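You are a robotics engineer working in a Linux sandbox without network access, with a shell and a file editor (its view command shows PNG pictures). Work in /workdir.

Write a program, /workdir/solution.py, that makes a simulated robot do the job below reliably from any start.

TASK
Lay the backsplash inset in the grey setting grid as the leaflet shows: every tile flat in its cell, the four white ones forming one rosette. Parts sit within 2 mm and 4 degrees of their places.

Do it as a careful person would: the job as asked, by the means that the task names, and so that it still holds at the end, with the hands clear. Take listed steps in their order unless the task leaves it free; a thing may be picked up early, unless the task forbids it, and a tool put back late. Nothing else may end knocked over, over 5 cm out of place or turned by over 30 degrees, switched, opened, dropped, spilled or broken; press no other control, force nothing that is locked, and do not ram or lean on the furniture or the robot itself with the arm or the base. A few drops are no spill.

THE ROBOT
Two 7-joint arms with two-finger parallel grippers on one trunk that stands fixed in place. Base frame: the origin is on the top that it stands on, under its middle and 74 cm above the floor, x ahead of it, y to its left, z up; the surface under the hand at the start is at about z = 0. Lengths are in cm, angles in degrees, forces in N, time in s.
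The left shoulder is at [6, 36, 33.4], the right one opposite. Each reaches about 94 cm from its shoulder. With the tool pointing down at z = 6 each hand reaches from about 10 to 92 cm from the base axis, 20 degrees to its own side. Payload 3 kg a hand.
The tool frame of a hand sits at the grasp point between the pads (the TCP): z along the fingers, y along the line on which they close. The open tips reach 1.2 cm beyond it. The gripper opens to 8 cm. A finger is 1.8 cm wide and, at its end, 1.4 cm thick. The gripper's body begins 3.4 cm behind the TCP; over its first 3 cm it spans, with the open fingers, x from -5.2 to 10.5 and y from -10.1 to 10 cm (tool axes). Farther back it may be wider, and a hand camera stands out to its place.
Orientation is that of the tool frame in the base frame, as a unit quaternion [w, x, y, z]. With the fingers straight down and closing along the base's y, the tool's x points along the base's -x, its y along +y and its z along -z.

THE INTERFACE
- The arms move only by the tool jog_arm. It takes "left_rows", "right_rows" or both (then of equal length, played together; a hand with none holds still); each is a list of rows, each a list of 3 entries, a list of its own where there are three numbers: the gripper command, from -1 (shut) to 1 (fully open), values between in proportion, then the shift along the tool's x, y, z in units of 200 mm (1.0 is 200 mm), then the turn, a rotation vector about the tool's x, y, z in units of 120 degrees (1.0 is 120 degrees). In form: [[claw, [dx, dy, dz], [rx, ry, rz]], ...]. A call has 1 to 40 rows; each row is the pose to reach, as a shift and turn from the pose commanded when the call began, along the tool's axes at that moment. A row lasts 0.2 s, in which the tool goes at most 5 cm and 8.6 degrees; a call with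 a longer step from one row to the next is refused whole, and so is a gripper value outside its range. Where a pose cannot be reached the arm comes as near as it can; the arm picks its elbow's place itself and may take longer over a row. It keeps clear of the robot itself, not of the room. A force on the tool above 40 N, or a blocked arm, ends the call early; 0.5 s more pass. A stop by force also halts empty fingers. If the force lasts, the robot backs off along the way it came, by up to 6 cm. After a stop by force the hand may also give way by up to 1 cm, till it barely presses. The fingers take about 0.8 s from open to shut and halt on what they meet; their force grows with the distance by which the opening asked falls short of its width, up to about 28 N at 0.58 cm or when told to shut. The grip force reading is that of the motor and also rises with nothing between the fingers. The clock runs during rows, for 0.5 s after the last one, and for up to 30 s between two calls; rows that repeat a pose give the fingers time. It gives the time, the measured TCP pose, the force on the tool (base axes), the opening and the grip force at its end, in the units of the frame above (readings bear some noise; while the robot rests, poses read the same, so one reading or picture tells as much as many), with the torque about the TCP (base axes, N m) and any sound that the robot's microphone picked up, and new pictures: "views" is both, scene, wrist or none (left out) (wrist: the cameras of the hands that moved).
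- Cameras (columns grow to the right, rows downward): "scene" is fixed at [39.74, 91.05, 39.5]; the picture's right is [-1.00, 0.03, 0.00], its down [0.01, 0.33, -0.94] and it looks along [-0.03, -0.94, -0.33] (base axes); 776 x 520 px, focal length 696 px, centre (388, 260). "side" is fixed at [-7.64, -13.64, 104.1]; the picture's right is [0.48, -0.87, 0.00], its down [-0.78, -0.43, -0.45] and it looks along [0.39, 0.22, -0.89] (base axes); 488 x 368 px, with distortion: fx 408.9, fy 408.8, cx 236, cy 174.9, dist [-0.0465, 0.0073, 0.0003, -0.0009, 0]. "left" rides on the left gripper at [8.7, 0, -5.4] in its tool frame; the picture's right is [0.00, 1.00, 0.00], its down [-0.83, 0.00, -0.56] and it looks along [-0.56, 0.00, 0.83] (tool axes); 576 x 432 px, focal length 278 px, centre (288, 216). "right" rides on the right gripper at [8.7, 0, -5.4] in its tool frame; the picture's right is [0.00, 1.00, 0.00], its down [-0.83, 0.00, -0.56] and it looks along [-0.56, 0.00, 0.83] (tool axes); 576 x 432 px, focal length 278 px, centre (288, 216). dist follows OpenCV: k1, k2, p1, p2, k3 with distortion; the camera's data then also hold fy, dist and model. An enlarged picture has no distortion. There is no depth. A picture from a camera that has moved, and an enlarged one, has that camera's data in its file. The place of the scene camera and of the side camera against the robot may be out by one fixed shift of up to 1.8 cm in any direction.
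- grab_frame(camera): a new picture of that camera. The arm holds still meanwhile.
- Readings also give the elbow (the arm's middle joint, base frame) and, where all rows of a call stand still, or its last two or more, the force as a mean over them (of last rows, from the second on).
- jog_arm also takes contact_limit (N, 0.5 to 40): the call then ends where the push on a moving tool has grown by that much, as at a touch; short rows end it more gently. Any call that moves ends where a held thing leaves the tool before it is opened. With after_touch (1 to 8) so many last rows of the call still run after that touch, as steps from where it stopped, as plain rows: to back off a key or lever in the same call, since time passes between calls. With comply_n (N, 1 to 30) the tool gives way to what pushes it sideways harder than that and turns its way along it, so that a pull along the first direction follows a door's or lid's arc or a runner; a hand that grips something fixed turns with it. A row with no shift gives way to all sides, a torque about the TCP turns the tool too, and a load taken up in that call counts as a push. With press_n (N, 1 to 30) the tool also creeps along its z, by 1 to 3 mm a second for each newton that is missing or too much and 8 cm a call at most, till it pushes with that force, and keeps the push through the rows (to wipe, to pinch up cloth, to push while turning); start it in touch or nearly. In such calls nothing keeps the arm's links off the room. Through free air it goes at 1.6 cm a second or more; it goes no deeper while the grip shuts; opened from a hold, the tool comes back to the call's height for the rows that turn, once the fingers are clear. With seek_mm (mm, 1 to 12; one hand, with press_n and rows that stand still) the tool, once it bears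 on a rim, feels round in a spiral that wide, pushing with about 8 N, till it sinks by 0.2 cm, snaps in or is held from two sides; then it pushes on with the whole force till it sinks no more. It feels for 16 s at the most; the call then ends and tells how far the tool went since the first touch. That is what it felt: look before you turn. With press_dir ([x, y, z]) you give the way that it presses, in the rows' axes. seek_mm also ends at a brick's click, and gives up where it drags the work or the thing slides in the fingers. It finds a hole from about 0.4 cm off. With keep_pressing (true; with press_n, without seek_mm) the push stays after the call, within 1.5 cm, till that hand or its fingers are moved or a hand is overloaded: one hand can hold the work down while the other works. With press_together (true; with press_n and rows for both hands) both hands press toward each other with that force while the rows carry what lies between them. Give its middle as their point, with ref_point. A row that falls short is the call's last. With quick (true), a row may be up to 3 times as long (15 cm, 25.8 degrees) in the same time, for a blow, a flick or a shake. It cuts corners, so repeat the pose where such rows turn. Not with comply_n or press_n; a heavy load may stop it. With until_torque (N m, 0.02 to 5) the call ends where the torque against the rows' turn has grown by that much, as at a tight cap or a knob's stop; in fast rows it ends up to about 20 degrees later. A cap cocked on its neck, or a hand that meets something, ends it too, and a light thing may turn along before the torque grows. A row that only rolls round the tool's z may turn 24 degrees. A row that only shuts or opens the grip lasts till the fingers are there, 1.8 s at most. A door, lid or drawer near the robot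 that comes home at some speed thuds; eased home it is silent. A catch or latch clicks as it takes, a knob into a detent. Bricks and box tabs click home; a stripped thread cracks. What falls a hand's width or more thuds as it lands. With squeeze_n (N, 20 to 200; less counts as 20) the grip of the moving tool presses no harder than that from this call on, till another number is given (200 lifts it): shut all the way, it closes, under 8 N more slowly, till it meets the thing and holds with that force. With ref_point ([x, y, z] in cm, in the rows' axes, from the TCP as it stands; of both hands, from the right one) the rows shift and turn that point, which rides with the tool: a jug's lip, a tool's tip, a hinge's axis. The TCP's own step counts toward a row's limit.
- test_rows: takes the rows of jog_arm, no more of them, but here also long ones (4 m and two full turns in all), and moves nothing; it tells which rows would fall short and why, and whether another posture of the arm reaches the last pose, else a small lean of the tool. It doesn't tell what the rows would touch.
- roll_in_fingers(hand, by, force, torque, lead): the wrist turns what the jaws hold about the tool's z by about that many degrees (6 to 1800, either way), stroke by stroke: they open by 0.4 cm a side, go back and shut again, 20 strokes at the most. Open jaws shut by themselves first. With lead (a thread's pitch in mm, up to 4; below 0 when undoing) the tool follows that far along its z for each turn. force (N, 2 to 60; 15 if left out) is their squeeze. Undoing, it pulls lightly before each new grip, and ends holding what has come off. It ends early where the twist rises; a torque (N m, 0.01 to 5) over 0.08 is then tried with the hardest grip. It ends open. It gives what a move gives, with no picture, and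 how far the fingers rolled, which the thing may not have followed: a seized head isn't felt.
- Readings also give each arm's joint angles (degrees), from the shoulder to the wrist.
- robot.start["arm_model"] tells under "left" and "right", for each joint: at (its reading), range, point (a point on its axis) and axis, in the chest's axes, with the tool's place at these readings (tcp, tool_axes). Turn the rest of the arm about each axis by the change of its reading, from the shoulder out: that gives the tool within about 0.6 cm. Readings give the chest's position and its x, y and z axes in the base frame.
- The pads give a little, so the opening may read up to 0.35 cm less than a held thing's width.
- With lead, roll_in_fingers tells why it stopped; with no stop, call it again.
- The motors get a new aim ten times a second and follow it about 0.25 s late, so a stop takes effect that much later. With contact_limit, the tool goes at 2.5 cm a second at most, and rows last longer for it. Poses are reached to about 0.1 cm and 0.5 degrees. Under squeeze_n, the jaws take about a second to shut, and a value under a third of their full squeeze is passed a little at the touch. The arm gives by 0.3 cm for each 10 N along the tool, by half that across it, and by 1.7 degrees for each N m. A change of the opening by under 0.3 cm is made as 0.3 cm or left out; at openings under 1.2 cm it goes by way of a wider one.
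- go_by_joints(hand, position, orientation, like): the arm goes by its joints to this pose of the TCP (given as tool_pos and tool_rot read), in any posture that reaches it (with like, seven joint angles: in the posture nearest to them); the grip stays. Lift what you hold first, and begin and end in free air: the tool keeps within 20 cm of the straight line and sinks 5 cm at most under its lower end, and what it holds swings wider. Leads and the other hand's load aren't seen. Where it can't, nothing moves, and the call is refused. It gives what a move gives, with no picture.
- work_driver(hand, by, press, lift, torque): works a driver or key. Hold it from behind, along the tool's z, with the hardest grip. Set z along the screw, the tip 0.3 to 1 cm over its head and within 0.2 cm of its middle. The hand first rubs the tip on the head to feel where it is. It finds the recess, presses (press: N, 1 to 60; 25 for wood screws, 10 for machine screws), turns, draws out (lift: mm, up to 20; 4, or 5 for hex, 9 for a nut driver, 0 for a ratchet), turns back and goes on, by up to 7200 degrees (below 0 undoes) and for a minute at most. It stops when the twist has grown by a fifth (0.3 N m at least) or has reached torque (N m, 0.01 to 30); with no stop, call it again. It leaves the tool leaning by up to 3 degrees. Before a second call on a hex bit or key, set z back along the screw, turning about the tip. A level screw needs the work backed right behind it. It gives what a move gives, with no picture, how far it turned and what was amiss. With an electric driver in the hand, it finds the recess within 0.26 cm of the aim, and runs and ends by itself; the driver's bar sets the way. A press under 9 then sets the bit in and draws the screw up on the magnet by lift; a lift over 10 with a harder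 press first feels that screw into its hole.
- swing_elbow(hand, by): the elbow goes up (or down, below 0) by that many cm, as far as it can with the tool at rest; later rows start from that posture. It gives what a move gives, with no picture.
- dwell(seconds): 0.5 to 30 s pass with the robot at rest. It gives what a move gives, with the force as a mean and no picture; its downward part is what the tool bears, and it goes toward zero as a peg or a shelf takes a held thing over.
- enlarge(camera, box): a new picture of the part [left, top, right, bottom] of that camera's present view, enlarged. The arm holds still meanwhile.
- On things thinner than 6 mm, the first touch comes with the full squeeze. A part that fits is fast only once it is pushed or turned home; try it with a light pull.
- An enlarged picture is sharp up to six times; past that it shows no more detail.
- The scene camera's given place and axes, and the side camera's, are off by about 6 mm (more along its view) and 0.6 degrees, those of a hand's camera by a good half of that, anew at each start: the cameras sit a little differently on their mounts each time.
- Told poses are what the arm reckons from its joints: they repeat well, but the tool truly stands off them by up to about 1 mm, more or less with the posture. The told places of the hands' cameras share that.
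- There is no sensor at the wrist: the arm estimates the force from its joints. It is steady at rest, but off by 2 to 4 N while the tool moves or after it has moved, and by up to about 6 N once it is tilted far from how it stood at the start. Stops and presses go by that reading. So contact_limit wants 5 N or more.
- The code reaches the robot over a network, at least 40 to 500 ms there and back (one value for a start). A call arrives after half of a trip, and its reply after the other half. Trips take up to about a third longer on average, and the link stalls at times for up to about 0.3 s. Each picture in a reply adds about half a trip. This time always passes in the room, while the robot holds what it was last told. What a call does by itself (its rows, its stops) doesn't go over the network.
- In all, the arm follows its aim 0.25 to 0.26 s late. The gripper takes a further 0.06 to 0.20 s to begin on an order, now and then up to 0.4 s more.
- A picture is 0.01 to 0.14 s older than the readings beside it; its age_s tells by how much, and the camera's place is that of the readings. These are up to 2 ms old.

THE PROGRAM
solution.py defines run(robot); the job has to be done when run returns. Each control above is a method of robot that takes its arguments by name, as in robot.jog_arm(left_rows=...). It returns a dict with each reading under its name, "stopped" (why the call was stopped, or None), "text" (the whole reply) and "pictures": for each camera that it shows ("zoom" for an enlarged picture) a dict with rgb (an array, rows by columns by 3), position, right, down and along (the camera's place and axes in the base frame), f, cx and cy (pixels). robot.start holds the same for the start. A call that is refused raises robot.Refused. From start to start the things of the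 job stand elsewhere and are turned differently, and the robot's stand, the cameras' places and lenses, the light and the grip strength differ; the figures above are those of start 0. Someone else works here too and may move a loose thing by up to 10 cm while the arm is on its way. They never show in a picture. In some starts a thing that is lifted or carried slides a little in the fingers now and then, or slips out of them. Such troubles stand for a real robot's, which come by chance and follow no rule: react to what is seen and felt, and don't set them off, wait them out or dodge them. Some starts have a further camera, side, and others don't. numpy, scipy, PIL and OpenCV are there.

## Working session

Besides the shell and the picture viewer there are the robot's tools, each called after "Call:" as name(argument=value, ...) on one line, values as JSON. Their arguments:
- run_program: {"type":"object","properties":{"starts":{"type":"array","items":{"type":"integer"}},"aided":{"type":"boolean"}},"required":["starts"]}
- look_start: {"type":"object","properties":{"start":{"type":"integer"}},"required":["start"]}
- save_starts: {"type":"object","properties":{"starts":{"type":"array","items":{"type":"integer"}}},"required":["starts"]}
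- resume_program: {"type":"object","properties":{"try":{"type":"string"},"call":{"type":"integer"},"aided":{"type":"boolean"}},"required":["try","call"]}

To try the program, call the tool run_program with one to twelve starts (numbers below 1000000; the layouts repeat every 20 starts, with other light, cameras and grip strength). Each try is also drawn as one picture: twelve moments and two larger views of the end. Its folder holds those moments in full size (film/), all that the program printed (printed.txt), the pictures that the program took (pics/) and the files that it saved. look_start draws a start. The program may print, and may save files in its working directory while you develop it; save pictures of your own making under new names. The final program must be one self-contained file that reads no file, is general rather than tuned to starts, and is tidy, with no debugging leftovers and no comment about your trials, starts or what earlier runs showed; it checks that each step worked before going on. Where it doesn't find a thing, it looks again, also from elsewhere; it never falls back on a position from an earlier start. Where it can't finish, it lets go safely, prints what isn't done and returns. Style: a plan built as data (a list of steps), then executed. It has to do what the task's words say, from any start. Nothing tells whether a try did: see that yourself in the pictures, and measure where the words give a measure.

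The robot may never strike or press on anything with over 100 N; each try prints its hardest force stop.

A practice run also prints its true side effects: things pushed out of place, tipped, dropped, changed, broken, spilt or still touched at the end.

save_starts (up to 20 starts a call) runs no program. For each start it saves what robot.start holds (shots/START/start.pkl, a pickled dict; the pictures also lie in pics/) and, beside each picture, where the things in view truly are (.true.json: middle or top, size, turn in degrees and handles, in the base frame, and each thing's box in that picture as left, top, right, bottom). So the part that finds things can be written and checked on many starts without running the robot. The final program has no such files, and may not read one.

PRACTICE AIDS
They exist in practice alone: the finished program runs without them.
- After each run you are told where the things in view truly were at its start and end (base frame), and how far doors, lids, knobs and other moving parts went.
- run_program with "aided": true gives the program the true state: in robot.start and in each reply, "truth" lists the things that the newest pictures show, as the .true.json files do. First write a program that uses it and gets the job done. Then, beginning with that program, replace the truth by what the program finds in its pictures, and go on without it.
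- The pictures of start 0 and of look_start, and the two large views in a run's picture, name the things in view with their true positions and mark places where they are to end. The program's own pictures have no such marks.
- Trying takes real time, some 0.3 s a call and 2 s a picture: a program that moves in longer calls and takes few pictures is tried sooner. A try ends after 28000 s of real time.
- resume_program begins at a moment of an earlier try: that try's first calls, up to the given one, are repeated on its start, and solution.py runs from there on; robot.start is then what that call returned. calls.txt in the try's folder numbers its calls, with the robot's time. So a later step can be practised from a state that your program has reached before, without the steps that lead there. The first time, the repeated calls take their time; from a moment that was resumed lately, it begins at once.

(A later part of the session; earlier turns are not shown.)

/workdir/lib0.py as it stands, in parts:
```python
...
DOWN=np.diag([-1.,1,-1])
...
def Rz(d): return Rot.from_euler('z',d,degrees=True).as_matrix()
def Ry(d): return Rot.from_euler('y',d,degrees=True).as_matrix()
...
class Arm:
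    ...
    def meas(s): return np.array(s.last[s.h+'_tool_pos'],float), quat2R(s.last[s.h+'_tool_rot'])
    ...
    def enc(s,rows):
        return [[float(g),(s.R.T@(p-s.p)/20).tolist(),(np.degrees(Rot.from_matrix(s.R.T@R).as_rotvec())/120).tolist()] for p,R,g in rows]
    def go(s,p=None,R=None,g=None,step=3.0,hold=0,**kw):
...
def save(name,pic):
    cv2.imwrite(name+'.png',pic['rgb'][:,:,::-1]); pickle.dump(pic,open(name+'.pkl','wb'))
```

View /workdir/tmp/leaf.png

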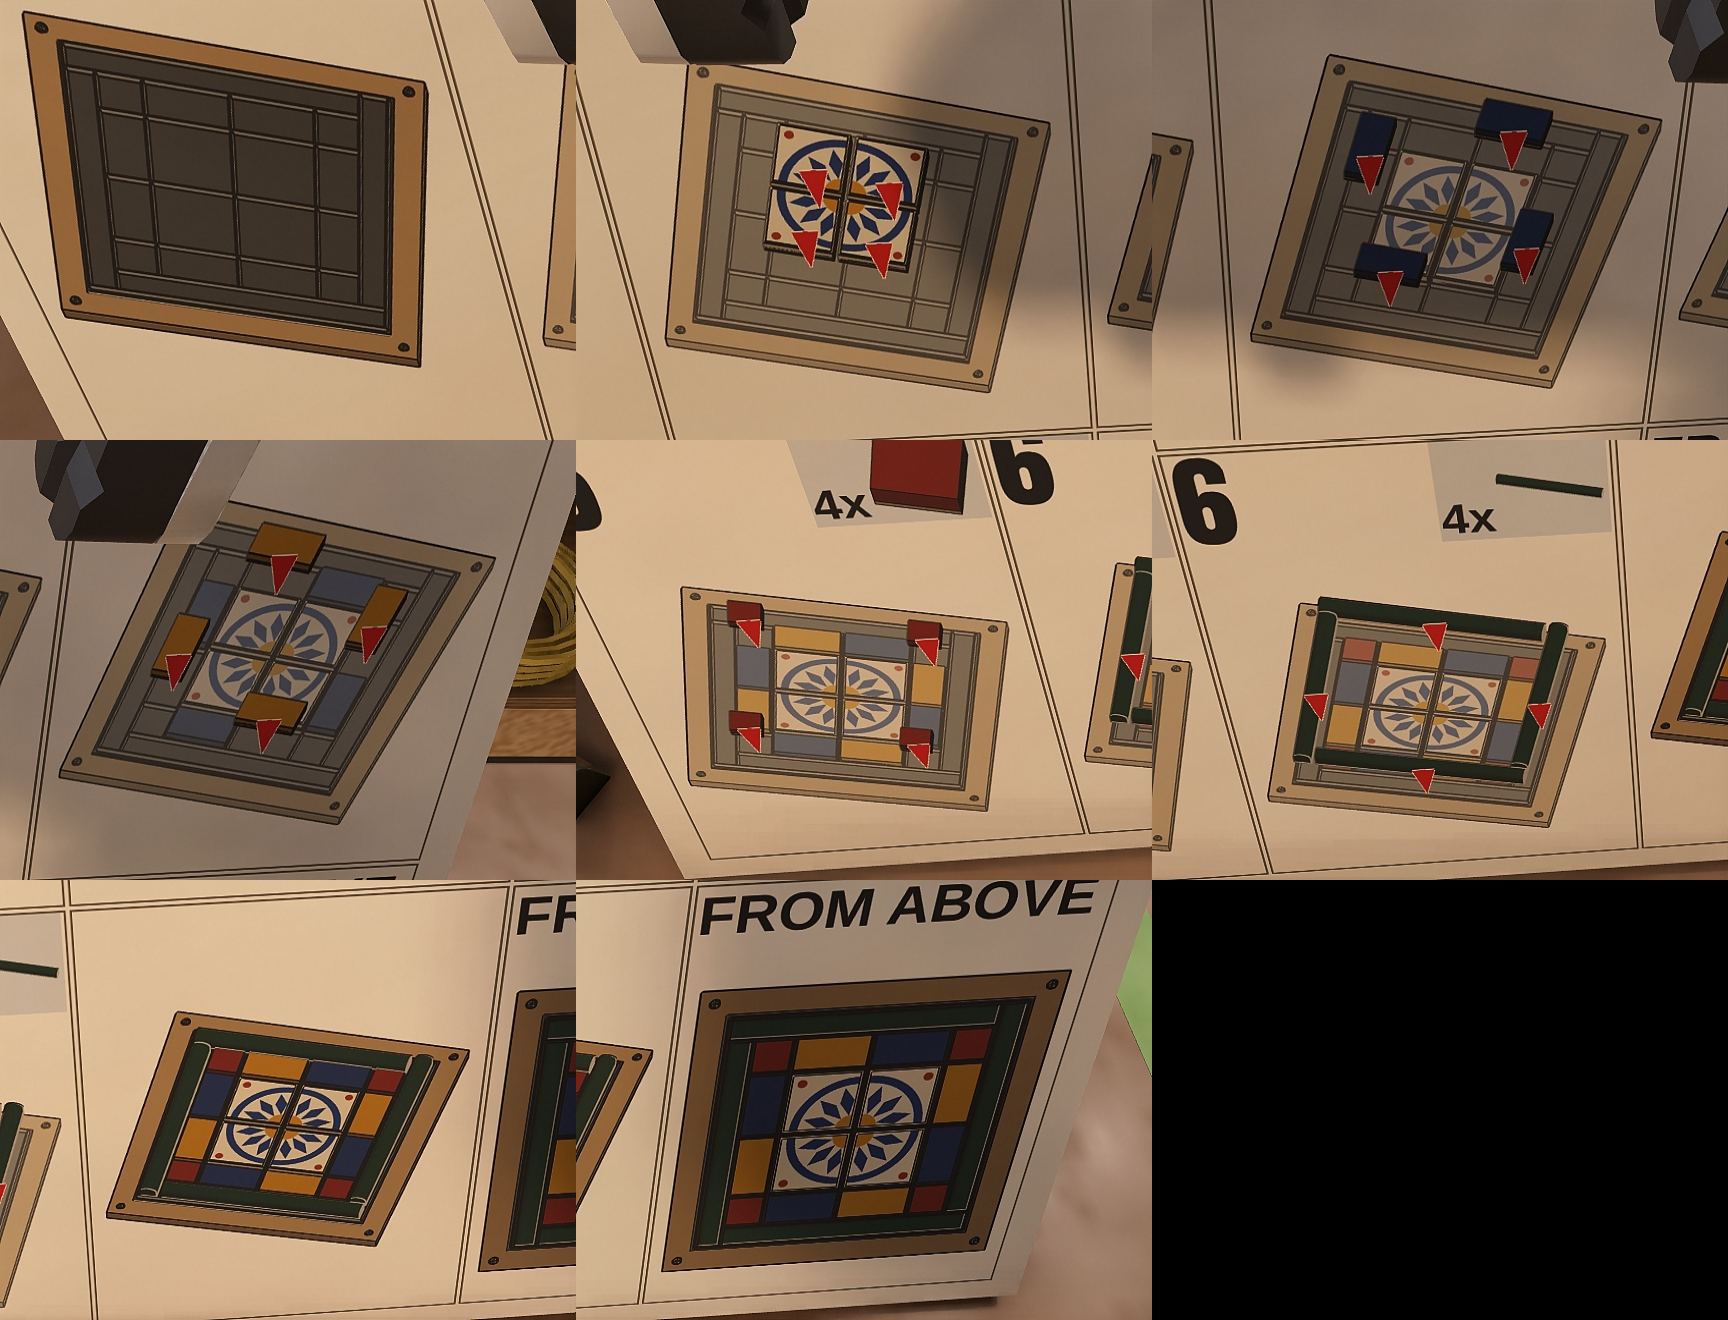

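View /workdir/tmp/g.png

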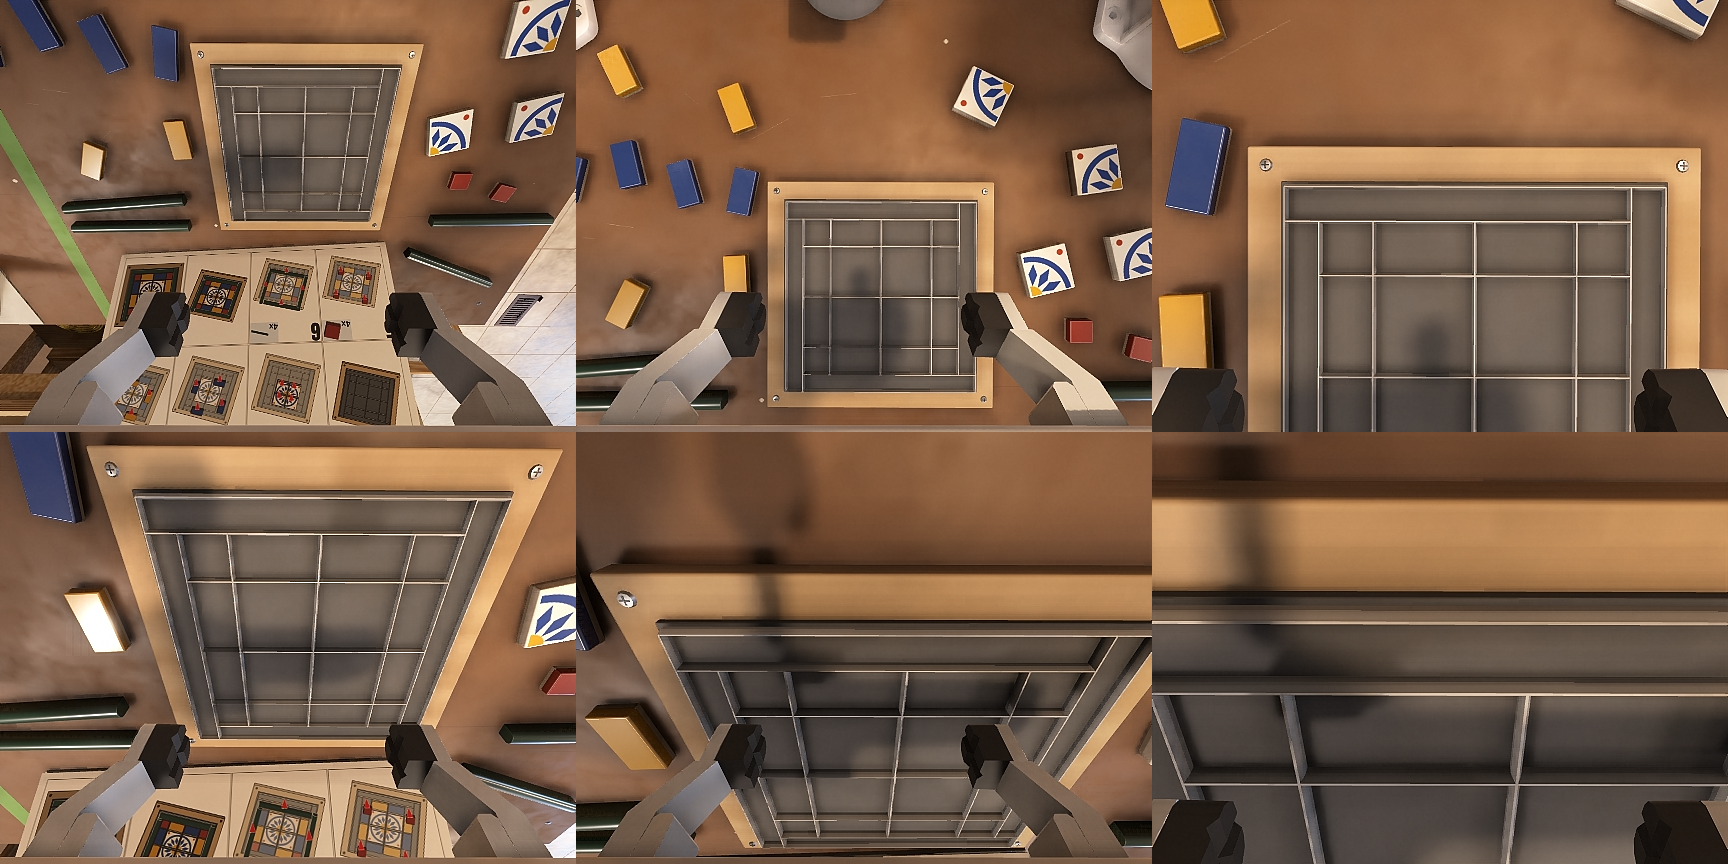

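View /workdir/runs/003_start4/film.png

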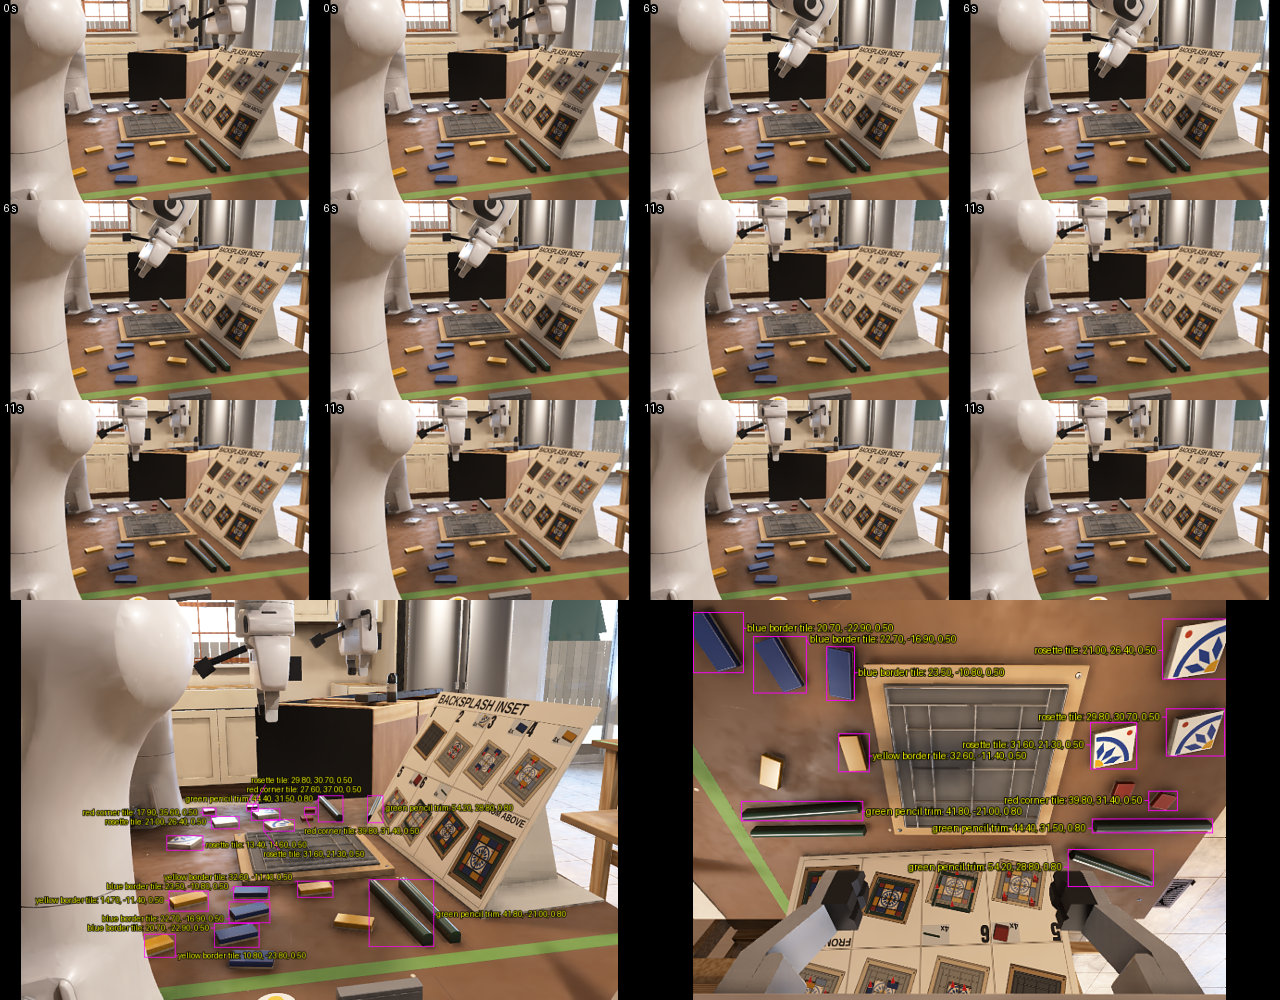

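```bash
cd /workdir; cat >> lib0.py <<'E'
def proj(pic,P):
    d=np.array(P,float)-pic['position']; z=d@pic['along']
    return np.stack([pic['cx']+pic['f']*(d@pic['right'])/z, pic['cy']+pic['f']*(d@pic['down'])/z],-1)
def zoom(robot,cam,pic,P,k,name):
    u,v=proj(pic,P); H,W=pic['rgb'].shape[:2]; w,h=W/k/2,H/k/2
    u=np.clip(u,w,W-w); v=np.clip(v,h,H-h)
    r=robot.enlarge(camera=cam,box=[int(u-w),int(v-h),int(u+w),int(v+h)]); save(name,r['pictures']['zoom']); return r['pictures']['zoom']
E
cat lib0.py > solution.py; cat >> solution.py <<'E'
def touch(A,x,y,z0,z1):
    A.go([x,y,z0],hold=1)
    r=A.go([x,y,z1],step=0.1,contact_limit=6)
    r=A.robot.dwell(seconds=0.5); print('TOUCH',x,y,r['right_tool_pos'],r['right_ft_force'])
    A.last=r; A.p=A.meas()[0]; A.R=DOWN
    A.go([x,y,z0+1])
def run(robot):
    R=Arm(robot,'right'); L=Arm(robot,'left')
    sc=robot.start['pictures']['scene']
    zoom(robot,'scene',sc,[20,-25,0.5],6,'a0')
    zoom(robot,'scene',sc,[43,-28,0.5],6,'a1')
    zoom(robot,'scene',sc,[24,-6,1],6,'a2')
    r=R.go([30,2,28],DOWN)
    r=R.go([30,3.5,8],Ry(34)@DOWN,views='wrist'); p=r['pictures']['right']; save('b0',p)
    zoom(robot,'right',p,[23,-4,1],5,'b1')
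    zoom(robot,'right',p,[23,11,1],5,'b2')
    zoom(robot,'right',p,[26,3.5,1],5,'b3')
    r=R.go([32,3.5,14],Ry(34)@DOWN,views='wrist'); p=r['pictures']['right']; save('b4',p)
    r=R.go([26,3.5,5],DOWN,views='wrist'); p=r['pictures']['right']; save('c0',p)
    zoom(robot,'right',p,[23,-4,1],5,'c1')
    zoom(robot,'right',p,[24,3.5,1],6,'c2')
    r=R.go([22,-11,4],DOWN,views='wrist'); p=r['pictures']['right']; save('d0',p)
    zoom(robot,'right',p,[23,-10.8,0.5],3,'d1')
    r=R.go([22,-11,8],DOWN)
    r=R.go([36,-21,8],Rz(0)@DOWN)
    r=R.go([38,-12,6],Rz(-90)@DOWN,views='wrist'); p=r['pictures']['right']; save('e0',p)
    zoom(robot,'right',p,[41,-12.5,0.5],5,'e1')
    r=R.go([30,-18,8],DOWN)
    R.go([30,-19,2.5],g=-1,hold=4)
    zoom(robot,'scene',sc,[30,-19,3.5],6,'f0')
    touch(R,30,-19,2.2,0.5)
    R.go([30,-19,5])
    R.go([29,1,5])
    touch(R,29,1,3.5,1.0)
    touch(R,29,3.6,3.5,1.0)
    touch(R,29,-7.2,3.5,1.0)
    r=R.go([28,2,25],DOWN)
E
```

```text
(no output)
```

Call:
run_program(starts=[4])

```text
start 4: the program ran to its end; ended at 50 s after 40 calls; force stops 0; side effects: none; picture: runs/004_start4/film.png
truly, at the start (base frame, cm): rosette tile middle [13.4, 14.6, 0.5], turned -25.0 degrees; blue border tile middle [23.5, -10.8, 0.5], turned -11.0 degrees; yellow border tile middle [14.7, -11.4, 0.5], turned 21.0 degrees; red corner tile middle [17.9, 35.6, 0.5], turned -80.0 degrees; green pencil trim middle [44.4, 31.5, 0.8], turned -89.0 degrees; rosette tile middle [21.0, 26.4, 0.5], turned -82.0 degrees; blue border tile middle [20.7, -22.9, 0.5], turned 13.0 degrees; yellow border tile middle [10.8, -23.8, 0.5], turned 26.0 degrees; red corner tile middle [39.8, 31.4, 0.5], turned -103.0 degrees; green pencil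 trim middle [54.2, 28.8, 0.8], turned -114.0 degrees; rosette tile middle [31.6, 21.3, 0.5], turned -166.0 degrees; blue border tile middle [22.7, -16.9, 0.5], turned 16.0 degrees; yellow border tile middle [32.6, -11.4, 0.5], turned 3.0 degrees; red corner tile middle [27.6, 37.0, 0.5], turned -92.0 degrees; green pencil trim middle [41.8, -21.0, 0.8], turned -85.0 degrees; rosette tile middle [29.8, 30.7, 0.5], turned -77.0 degrees
truly, at the end (base frame, cm): rosette tile middle [13.4, 14.6, 0.5], turned -25.0 degrees; blue border tile middle [23.5, -10.8, 0.5], turned -11.0 degrees; yellow border tile middle [14.7, -11.4, 0.5], turned 21.0 degrees; red corner tile middle [17.9, 35.6, 0.5], turned -80.0 degrees; green pencil trim middle [44.4, 31.5, 0.8], turned -89.0 degrees; rosette tile middle [21.0, 26.4, 0.5], turned -82.0 degrees; blue border tile middle [20.7, -22.9, 0.5], turned 13.0 degrees; yellow border tile middle [10.8, -23.8, 0.5], turned 26.0 degrees; red corner tile middle [39.8, 31.4, 0.5], turned -103.0 degrees; green pencil trim middle [54.2, 28.8, 0.8], turned -114.0 degrees; rosette tile middle [31.6, 21.3, 0.5], turned -166.0 degrees; blue border tile middle [22.7, -16.9, 0.5], turned 16.0 degrees; yellow border tile middle [32.6, -11.4, 0.5], turned 3.0 degrees; red corner tile middle [27.6, 37.0, 0.5], turned -92.0 degrees; green pencil trim middle [41.8, -21.0, 0.8], turned -85.0 degrees; rosette tile middle [29.8, 30.7, 0.5], turned -77.0 degrees
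2
right cmd [ 30. -19.   5.] err [-0.06  0.01  0.06] [-0.11 -0.23  0.11] F [-1.3, -1.8, 0.1] open 0.0 30.5 q [54.2, 6.7, -10.1, 171.6, 28.9, 2.0, 15.2] t 30.0
right cmd [29.  1.  5.] err [-0.1  -0.04 -0.01] [-0.34 -0.23  0.11] F [-2.8, -2.1, 0.2] open 0.0 30.4 q [77.7, 18.7, -15.7, 147.8, 18.4, 15.1, 44.9] t 32.0
right cmd [29.   1.   3.5] err [-0.04 -0.04 -0.03] [-0.11 -0.23  0.11] F [-1.0, -1.5, 3.6] open 0.0 30.9 q [75.4, 21.4, -13.0, 147.0, 20.7, 12.9, 42.9] t 33.0
STOP stopped in row 7 (right hand): the force on the tool changed by as much as was asked; the commanded pose now lies on the row's line, as far along as the tool got
right cmd [29.    0.93  3.17] err [0. 0. 0.] [0. 0. 0.] F [-1.8, -1.2, 1.6] open 0.0 30.5 q [74.9, 22.0, -12.5, 146.9, 21.1, 12.5, 42.6] t 35.0
TOUCH 29 1 [29.0, 0.94, 3.17] [-1.7, -1.5, 1.8]
right cmd [29.   1.   4.5] err [-0.03  0.   -0.02] [-0.11 -0.23  0.11] F [-1.7, -0.5, 0.7] open 0.0 30.6 q [76.6, 19.6, -14.5, 147.5, 19.3, 14.2, 44.1] t 37.0
right cmd [29.   3.6  3.5] err [-0.04 -0.03 -0.01] [-0.11 -0.23  0.11] F [0.5, -1.0, 1.9] open 0.0 30.5 q [76.9, 23.3, -13.4, 143.0, 19.6, 15.2, 45.5] t 38.0
STOP stopped in row 8 (right hand): the force on the tool changed by as much as was asked; the commanded pose now lies on the row's line, as far along as the tool got
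right cmd [28.93  3.66  3.17] err [0. 0. 0.] [0. 0. 0.] F [0.3, -1.3, 0.9] open 0.0 29.7 q [76.5, 24.0, -12.9, 142.7, 20.0, 14.8, 45.3] t 40.1
TOUCH 29 3.6 [28.93, 3.67, 3.17] [0.3, -1.2, 0.9]
right cmd [29.   3.6  4.5] err [-0.02 -0.07 -0.06] [-0.11 -0.23  0.11] F [-1.3, -0.7, -1.4] open 0.0 29.9 q [77.7, 21.7, -14.5, 143.6, 18.5, 16.2, 46.3] t 42.1
right cmd [29.  -7.2  3.5] err [ 0.03 -0.03  0.05] [ 0.   -0.23  0.11] F [-2.2, 0.4, 0.2] open 0.0 30.9 q [66.4, 15.9, -9.4, 158.6, 23.0, 6.1, 34.4] t 43.7
STOP stopped in row 8 (right hand): the force on the tool changed by as much as was asked; the commanded pose now lies on the row's line, as far along as the tool got
right cmd [29.04 -7.25  3.03] err [0. 0. 0.] [0. 0. 0.] F [-1.3, -1.1, 0.3] open 0.0 30.9 q [65.2, 17.0, -8.0, 158.2, 23.9, 5.4, 33.7] t 45.9
TOUCH 29 -7.2 [29.04, -7.25, 3.02] [-1.1, -0.7, -0.3]
right cmd [29.  -7.2  4.5] err [-0.02  0.    0.01] [-0.11 -0.23  0.11] F [-2.3, 0.3, 0.5] open 0.0 30.3 q [69.2, 13.7, -12.5, 159.3, 20.8, 7.8, 36.3] t 47.9
right cmd [28.  2. 25.] err [0.   0.   0.02] [-0.23 -0.23  0.11] F [-0.7, -1.1, 0.6] open 0.0 30.3 q [78.7, -12.7, -18.8, 145.2, -5.9, 47.0, 64.3] t 50.1
```

```bash
cd /workdir/runs/004_start4; grep -n -A1 -E "TOUCH|STOP" printed.txt | cut -c1-150| head -8; cat > /workdir/mont.py <<'E'
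import sys,cv2,numpy as np
out,cols=sys.argv[1],int(sys.argv[2]); names=sys.argv[3:]
L=[]
for n in names:
    im=cv2.imread(n); im=cv2.resize(im,(576,432),interpolation=cv2.INTER_AREA) if im.shape[:2]!=(432,576) else im
    cv2.putText(im,n.split('/')[-1][:-4],(4,16),0,0.55,(0,255,255),1); L.append(im)
while len(L)%cols: L.append(L[0]*0)
cv2.imwrite(out,np.vstack([np.hstack(L[i:i+cols]) for i in range(0,len(L),cols)]))
E
python3 /workdir/mont.py /workdir/tmp/m.png 3 a0.png a1.png a2.png b0.png b1.png b2.png b3.png c1.png c2.png d1.png e1.png f0.png
```

```text
12:STOP stopped in row 12 (right hand): the force on the tool changed by as much as was asked; the commanded pose now lies on the row's line, as far a
13-right cmd [ 30.   -18.95   1.22] err [0. 0. 0.] [0. 0. 0.] F [-0.7, -0.7, 1.8] open 0.0 31.1 q [31.7, 18.4, 12.7, 167.9, 34.8, -7.2, 9.0] t 27.3
14:TOUCH 30 -19 [30.0, -18.95, 1.22] [-0.6, -0.6, 1.9]
15-right cmd [ 30.  -19.    3.2] err [-0.09 -0.08  0.04] [ 0.   -0.23  0.  ] F [-1.6, -1.5, 0.1] open 0.0 30.9 q [39.2, 12.2, 6.0, 169.8, 35.7, -2.4, 
--
19:STOP stopped in row 7 (right hand): the force on the tool changed by as much as was asked; the commanded pose now lies on the row's line, as far al
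20-right cmd [29.    0.93  3.17] err [0. 0. 0.] [0. 0. 0.] F [-1.8, -1.2, 1.6] open 0.0 30.5 q [74.9, 22.0, -12.5, 146.9, 21.1, 12.5, 42.6] t 35.0
21:TOUCH 29 1 [29.0, 0.94, 3.17] [-1.7, -1.5, 1.8]
```

View /workdir/tmp/m.png

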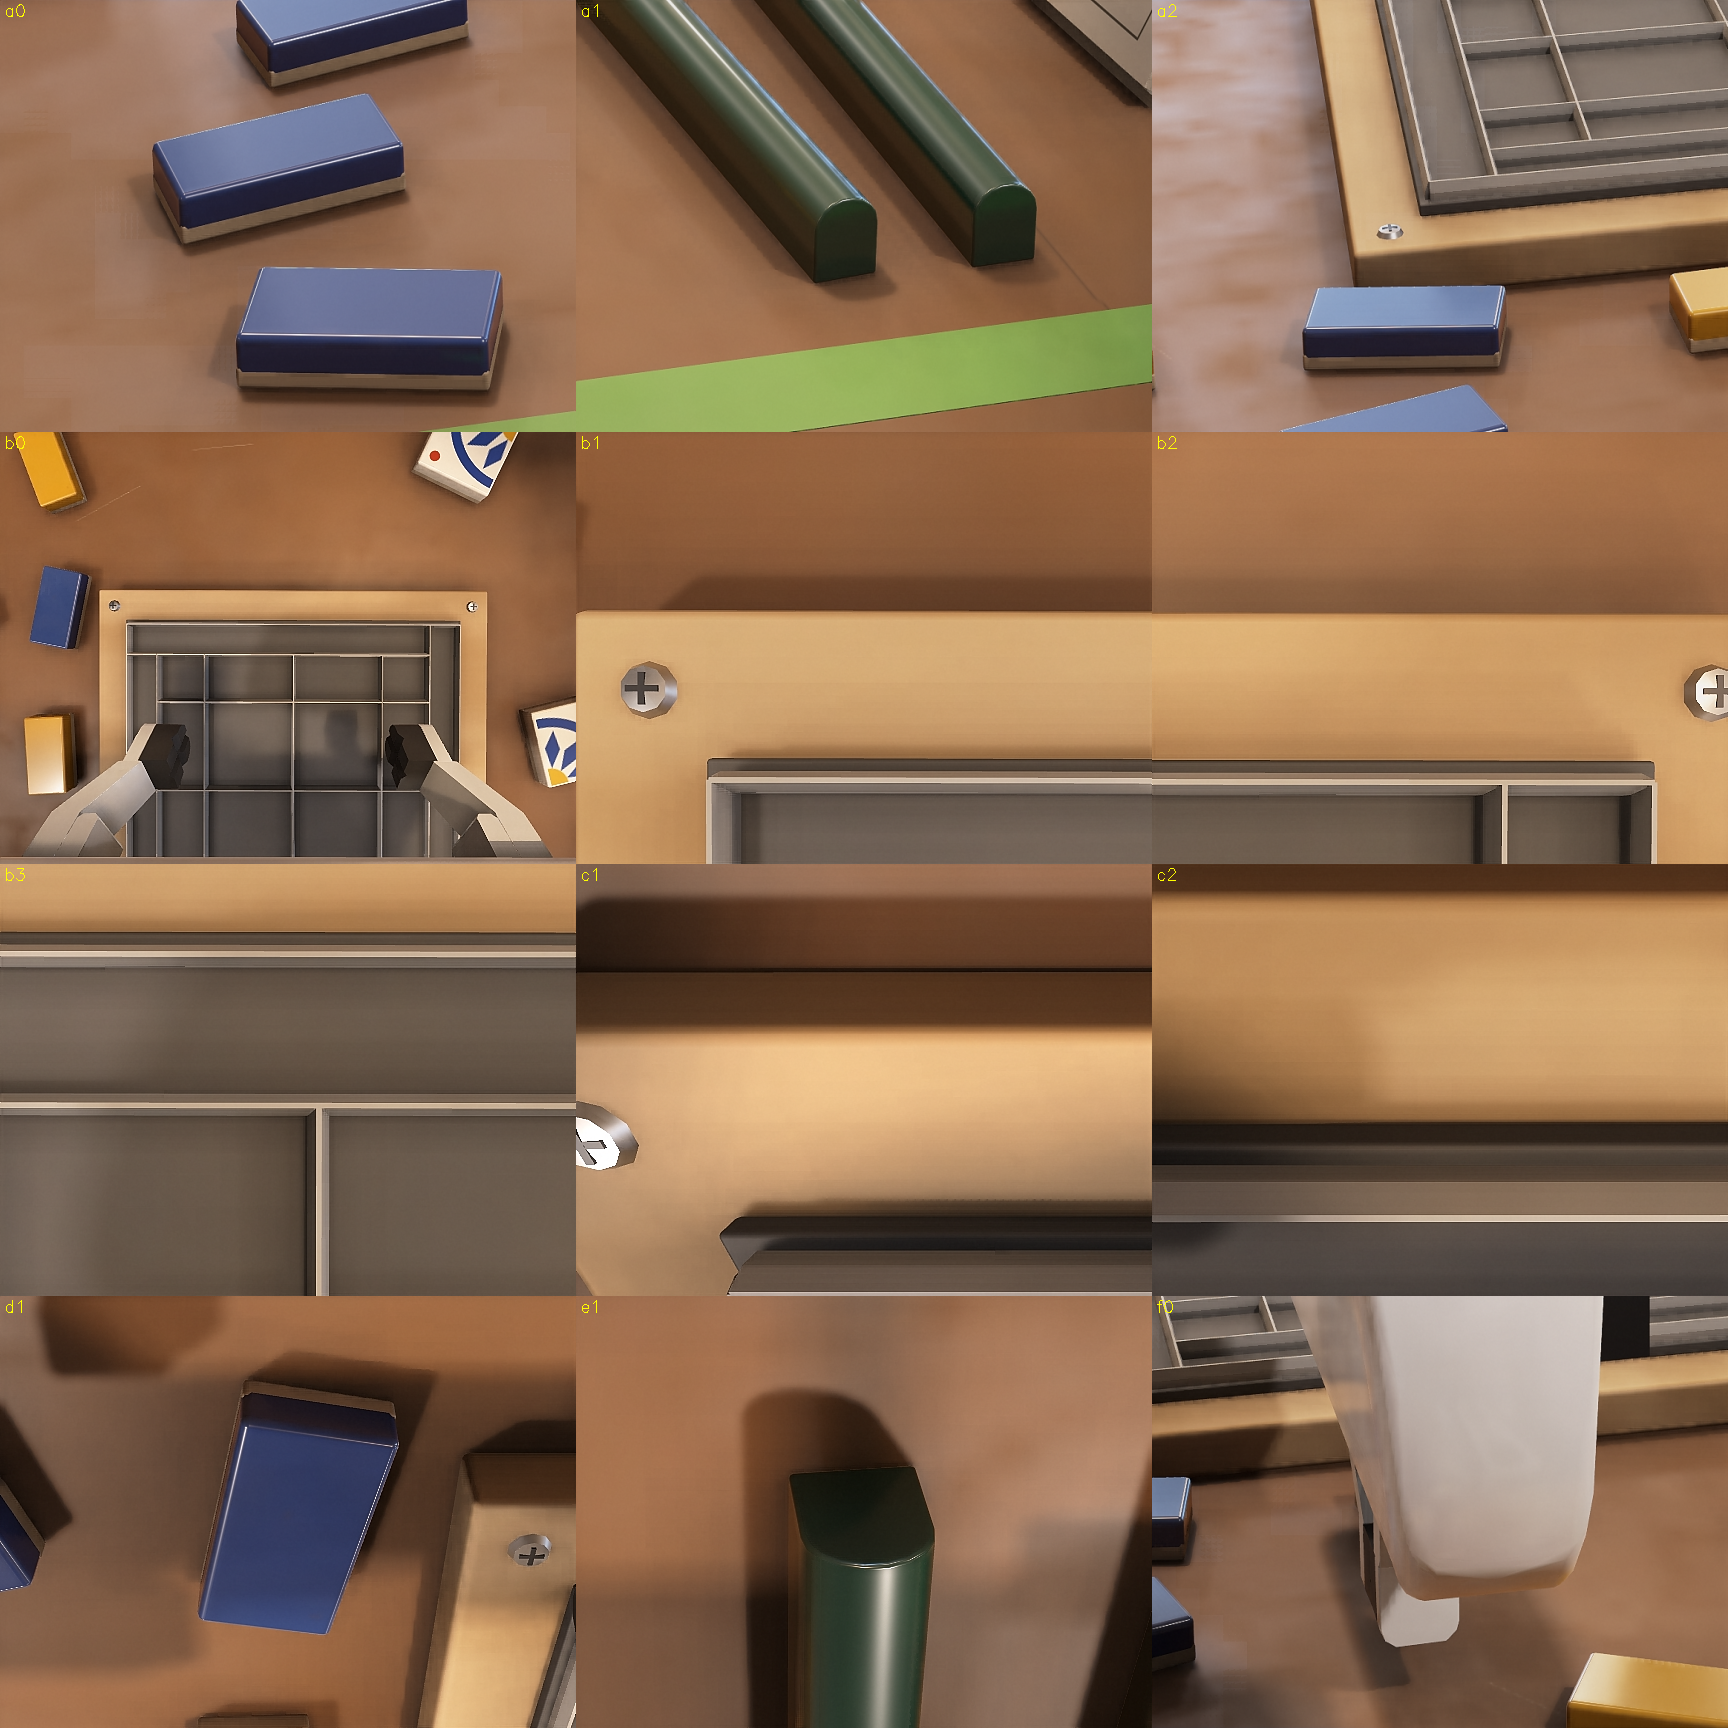

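```bash
cd /workdir; cat > an.py <<'E'
import numpy as np, cv2, pickle
from scipy.spatial.transform import Rotation as Rot
def load(f): return pickle.load(open(f,'rb'))
def proj(pic,P):
    d=np.array(P,float)-pic['position']; z=d@pic['along']
    return np.stack([pic['cx']+pic['f']*(d@pic['right'])/z, pic['cy']+pic['f']*(d@pic['down'])/z],-1)
def ortho(pic,x0,x1,y0,y1,z,s):
    X,Y=np.meshgrid(x0+(np.arange(int((x1-x0)*s))+.5)/s,y0+(np.arange(int((y1-y0)*s))+.5)/s,indexing='ij')
    uv=proj(pic,np.stack([X,Y,X*0+z],-1)).astype(np.float32)-.5
    return cv2.remap(pic['rgb'],uv[...,0],uv[...,1],cv2.INTER_CUBIC)
E
python3 -c "
from an import *
L=[]
for f in ['003_start4/g1','003_start4/g2','004_start4/b0','004_start4/b4','003_start4/g0','003_start4/g3']:
    p=load('runs/'+f+'.pkl'); im=ortho(p,19,45,-10,16,1.9,24)[:,:,::-1].copy()
    for k in range(0,27,1): 
        cv2.line(im,(k*24,0),(k*24,6+6*(k%5==0)),(0,255,255),1); cv2.line(im,(0,k*24),(6+6*(k%5==1),k*24),(0,255,255),1)
    L.append(im)
cv2.imwrite('tmp/m.png',np.vstack([np.hstack(L[:3]),np.hstack(L[3:])]))
"
```

```text
(no output)
```

View /workdir/tmp/m.png

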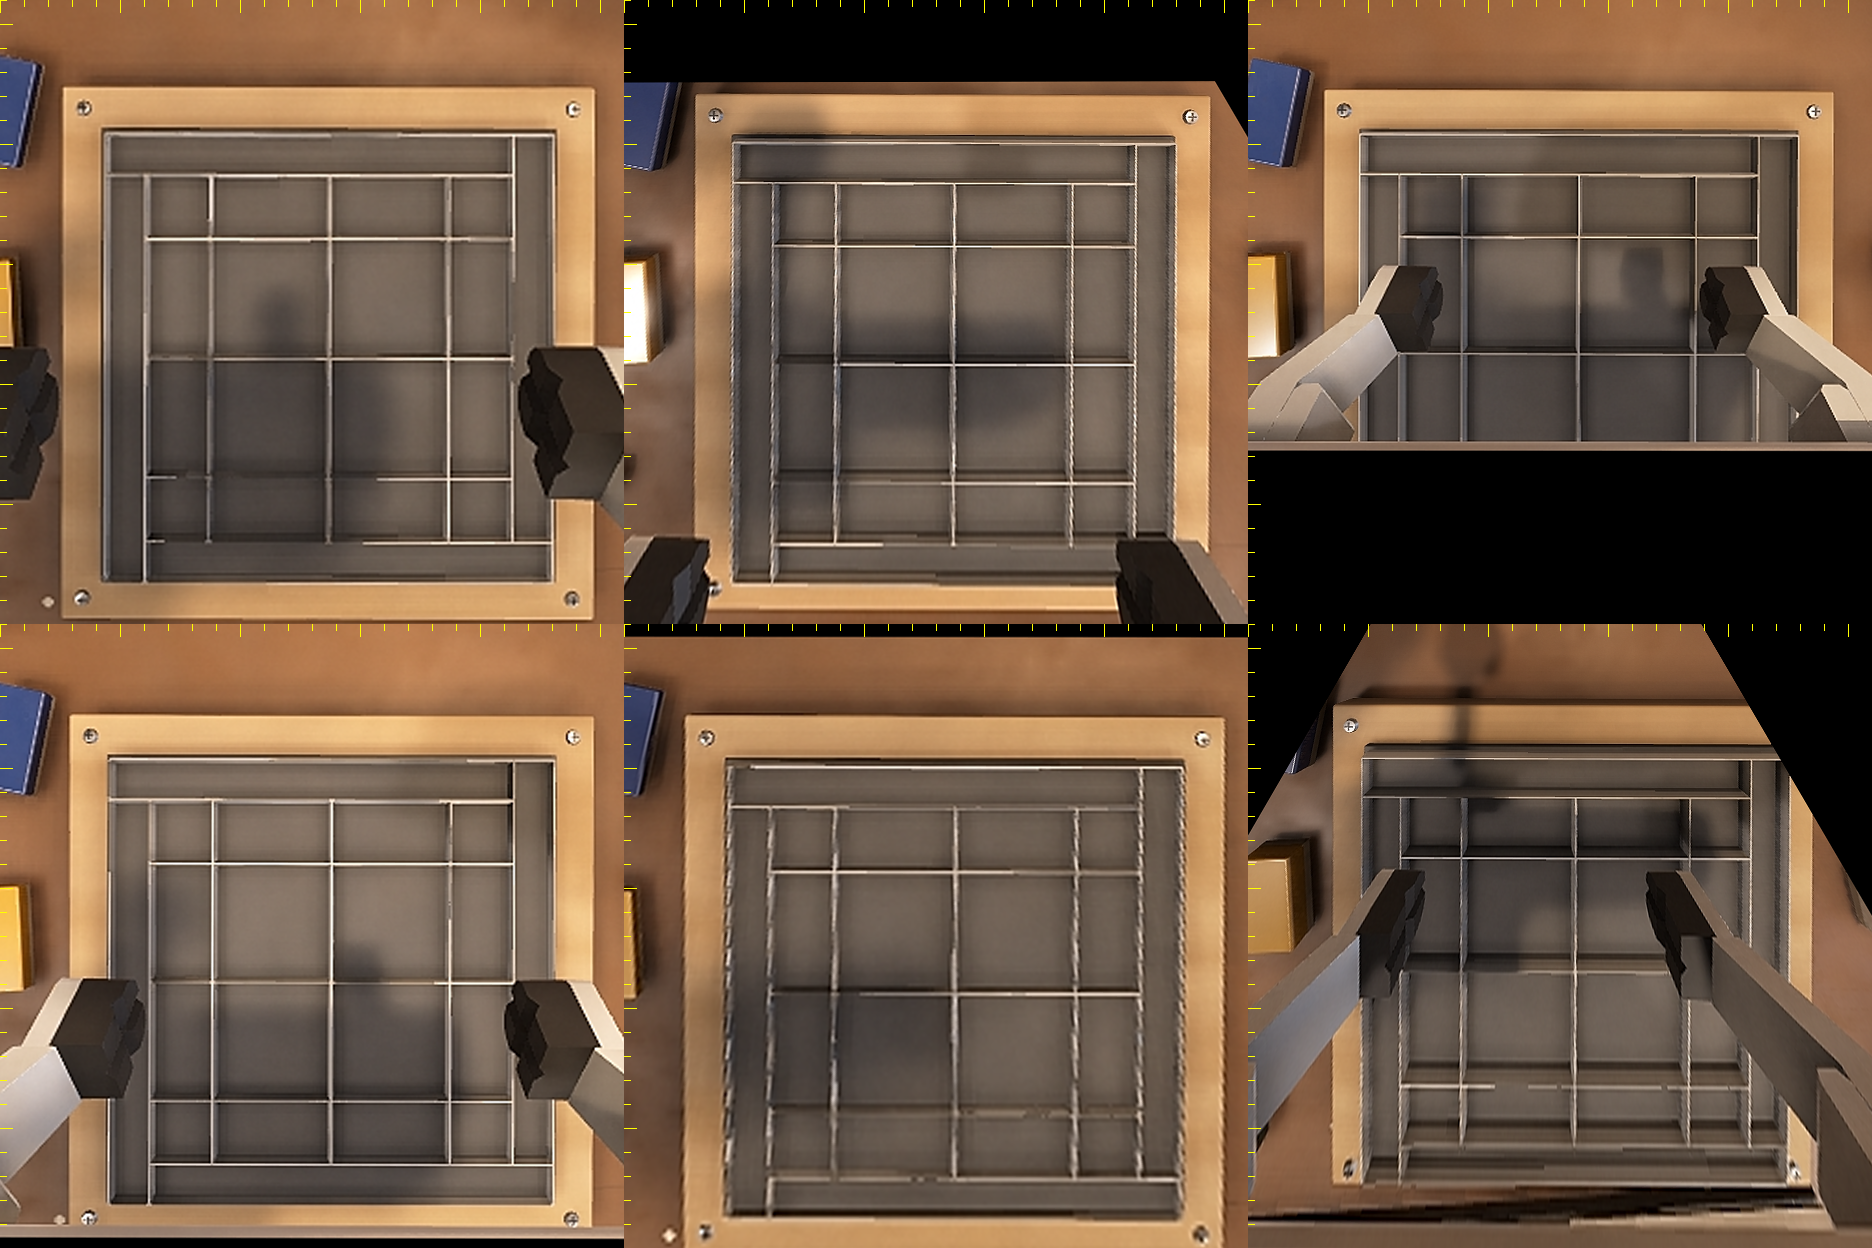

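```bash
cd /workdir; cat lib0.py > solution.py; cat >> solution.py <<'E'
def touch(A,x,y,z0,z1):
    A.go([x,y,z0],hold=1)
    r=A.go([x,y,z1],step=0.1,contact_limit=6)
    r=A.robot.dwell(seconds=0.5); print('TOUCH',x,y,r[A.h+'_tool_pos'],r[A.h+'_ft_force'])
    A.last=r; A.p=A.meas()[0]; A.R=DOWN
    A.go([x,y,z0+1])
def camto(A,C,tilt,yaw,name):
    R=Rz(yaw)@Ry(tilt)@DOWN
    p=np.array(C)-R@np.array([8.7,0,-5.4])
    r=A.go(p,R,views='wrist',hold=1); pic=r['pictures'][A.h]; pic['q']=r[A.h+'_joint angles']; pic['tcp']=r[A.h+'_tool_pos']; save(name,pic)
def run(robot):
    R=Arm(robot,'right'); L=Arm(robot,'left')
    G=np.array([33.9,3.75,0])
    for A,O,sg in((R,L,1),(L,R,-1)):
        O.go([45,45*sg,38],DOWN)
        A.go([33,3.75,30],DOWN)
        i=0
        for yaw in (0,-45,0,45,90,135,180):
            for (d,h,tilt) in ((-10,18,0),(-6,21,20),(-10,12.5,0)):
                if yaw>=135 and tilt==0 and h<15: continue
                if yaw>=135: d+=4; h+=4
                C=G+Rz(yaw*sg)@np.array([d,0,h])
                camto(A,C,tilt,yaw*sg,f'{A.h}{i:02d}'); i+=1
            A.go(A.p+[0,0,6])
        A.go([33,3.75,20],Rz(90*sg)@DOWN)
        A.go([33,3.75,12],DOWN,g=-1)
        A.go([31.35,1.2,5],DOWN)
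        touch(A,31.35,1.2,3.2,2.0)
        A.go([31.35,1.2,5],DOWN)
        A.go([33.9,3.75,5],DOWN)
        touch(A,33.9,3.75,3.6,2.0)
        A.go([23.2,3.75,5],DOWN)
        touch(A,23.2,3.75,3.2,2.0)
        A.go([20,3.75,5],DOWN)
        touch(A,20,3.75,1.8,0.5)
        A.go([30,3.75,6],DOWN,g=1)
        print('fine')
        for d in ([0,0,0],[.03,0,0],[.03,0,0],[.03,0,0],[.03,0,0],[-.03,0,0],[-.03,0,0],[-.03,0,0],[0,.05,0],[0,.05,0],[0,-.05,0],[0,-.05,0],[0,0,-.5],[0,0,-.5],[0,0,-.5]):
            A.go(A.p+d)
        A.go([33,3.75,25],DOWN)
        for P in ([17,38.7,2],[10,24,2],[10,10,2],[10,0,2],[3,0,2],[10,-11,2],[10,-24,2],[22,-36,2],[28,37,2]):
            for yaw in (0,90,-90):
                t=robot.test_rows(**{A.h+'_rows':A.enc([(np.array([P[0],P[1],12.]),Rz(yaw)@DOWN,1),(np.array(P,float),Rz(yaw)@DOWN,1)])})
                print('TEST',A.h,P,yaw,t['text'],[k for k in t if k!='text'])
        A.go([45,-45*sg,38],DOWN)
E
```

```text
(no output)
```

Call:
run_program(starts=[4])

```text
start 4: the program ran to its end; ended at 204 s after 192 calls; force stops 0; side effects: none; picture: runs/005_start4/film.png
truly, at the start (base frame, cm): rosette tile middle [13.4, 14.6, 0.5], turned -25.0 degrees; blue border tile middle [23.5, -10.8, 0.5], turned -11.0 degrees; yellow border tile middle [14.7, -11.4, 0.5], turned 21.0 degrees; red corner tile middle [17.9, 35.6, 0.5], turned -80.0 degrees; green pencil trim middle [44.4, 31.5, 0.8], turned -89.0 degrees; rosette tile middle [21.0, 26.4, 0.5], turned -82.0 degrees; blue border tile middle [20.7, -22.9, 0.5], turned 13.0 degrees; yellow border tile middle [10.8, -23.8, 0.5], turned 26.0 degrees; red corner tile middle [39.8, 31.4, 0.5], turned -103.0 degrees; green pencil trim middle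 [54.2, 28.8, 0.8], turned -114.0 degrees; rosette tile middle [31.6, 21.3, 0.5], turned -166.0 degrees; blue border tile middle [22.7, -16.9, 0.5], turned 16.0 degrees; yellow border tile middle [32.6, -11.4, 0.5], turned 3.0 degrees; red corner tile middle [27.6, 37.0, 0.5], turned -92.0 degrees; green pencil trim middle [41.8, -21.0, 0.8], turned -85.0 degrees; rosette tile middle [29.8, 30.7, 0.5], turned -77.0 degrees
truly, at the end (base frame, cm): rosette tile middle [13.4, 14.6, 0.5], turned -25.0 degrees; blue border tile middle [23.5, -10.8, 0.5], turned -11.0 degrees; yellow border tile middle [14.7, -11.4, 0.5], turned 21.0 degrees; red corner tile middle [17.9, 35.6, 0.5], turned -80.0 degrees; green pencil trim middle [44.4, 31.5, 0.8], turned -89.0 degrees; rosette tile middle [21.0, 26.4, 0.5], turned -82.0 degrees; blue border tile middle [20.7, -22.9, 0.5], turned 13.0 degrees; yellow border tile middle [10.8, -23.8, 0.5], turned 26.0 degrees; red corner tile middle [39.8, 31.4, 0.5], turned -103.0 degrees; green pencil trim middle [54.2, 28.8, 0.8], turned -114.0 degrees; rosette tile middle [31.6, 21.3, 0.5], turned -166.0 degrees; blue border tile middle [22.7, -16.9, 0.5], turned 16.0 degrees; yellow border tile middle [32.6, -11.4, 0.5], turned 3.0 degrees; red corner tile middle [27.6, 37.0, 0.5], turned -92.0 degrees; green pencil trim middle [41.8, -21.0, 0.8], turned -85.0 degrees; rosette tile middle [29.8, 30.7, 0.5], turned -77.0 degrees
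would fall short', 'pictures']
TEST left [10, -11, 2] -90 every row is in reach ['stopped', 'every row is in reach', 'pictures']
TEST left [10, -24, 2] 0 left hand would fall short: row 1, 2 (row 1: the arm would meet the other arm; short by 4.2 cm and 0.0 degrees; no clear posture reaches the last pose from here) ['stopped', 'left hand would fall short', 'pictures']
TEST left [10, -24, 2] 90 left hand would fall short: row 1, 2 (row 1: the arm would meet the robot's body; short by 9.1 cm and 21.0 degrees; no clear posture reaches the last pose from here) ['stopped', 'left hand would fall short', 'pictures']
TEST left [10, -24, 2] -90 left hand would fall short: row 1, 2 (row 1: the arm would meet the other arm; short by 1.5 cm and 3.0 degrees; no clear posture reaches the last pose from here) ['stopped', 'left hand would fall short', 'pictures']
TEST left [22, -36, 2] 0 left hand would fall short: row 1, 2 (row 1: the arm would meet the other arm; short by 4.2 cm and 0.0 degrees; no clear posture reaches the last pose from here) ['stopped', 'left hand would fall short', 'pictures']
TEST left [22, -36, 2] 90 left hand would fall short: row 1, 2 (row 1: the arm would meet the other arm; short by 10.4 cm and 21.0 degrees; no clear posture reaches the last pose from here) ['stopped', 'left hand would fall short', 'pictures']
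TEST left [22, -36, 2] -90 left hand would fall short: row 1, 2 (row 1: the arm would meet the other arm; short by 3.4 cm and 7.0 degrees; no clear posture reaches the last pose from here) ['stopped', 'left hand would fall short', 'pictures']
TEST left [28, 37, 2] 0 left hand would fall short: row 1, 2 (row 1: the arm would meet the robot's body; short by 11.8 cm and 0.0 degrees; another posture of the arm reaches the last pose) ['stopped', 'left hand would fall short', 'pictures']
TEST left [28, 37, 2] 90 left hand would fall short: row 1, 2 (row 1: joint 2, 4 at its end (1 is at the shoulder); short by 11.8 cm and 30.0 degrees; another posture of the arm reaches the last pose) ['stopped', 'left hand would fall short', 'pictures']
TEST left [28, 37, 2] -90 left hand would fall short: row 1, 2 (row 1: joint 2, 4 at its end (1 is at the shoulder); short by 11.8 cm and 30.0 degrees; another posture of the arm reaches the last pose) ['stopped', 'left hand would fall short', 'pictures']
left cmd [45. 45. 38.] err [-0.07  0.11  0.04] [ 0.    0.11 -0.11] F [-1.3, -0.6, -0.5] open 7.99 0.1 q [-6.4, -28.1, -6.0, 139.5, -3.0, 68.6, -10.6] t 203.7
```

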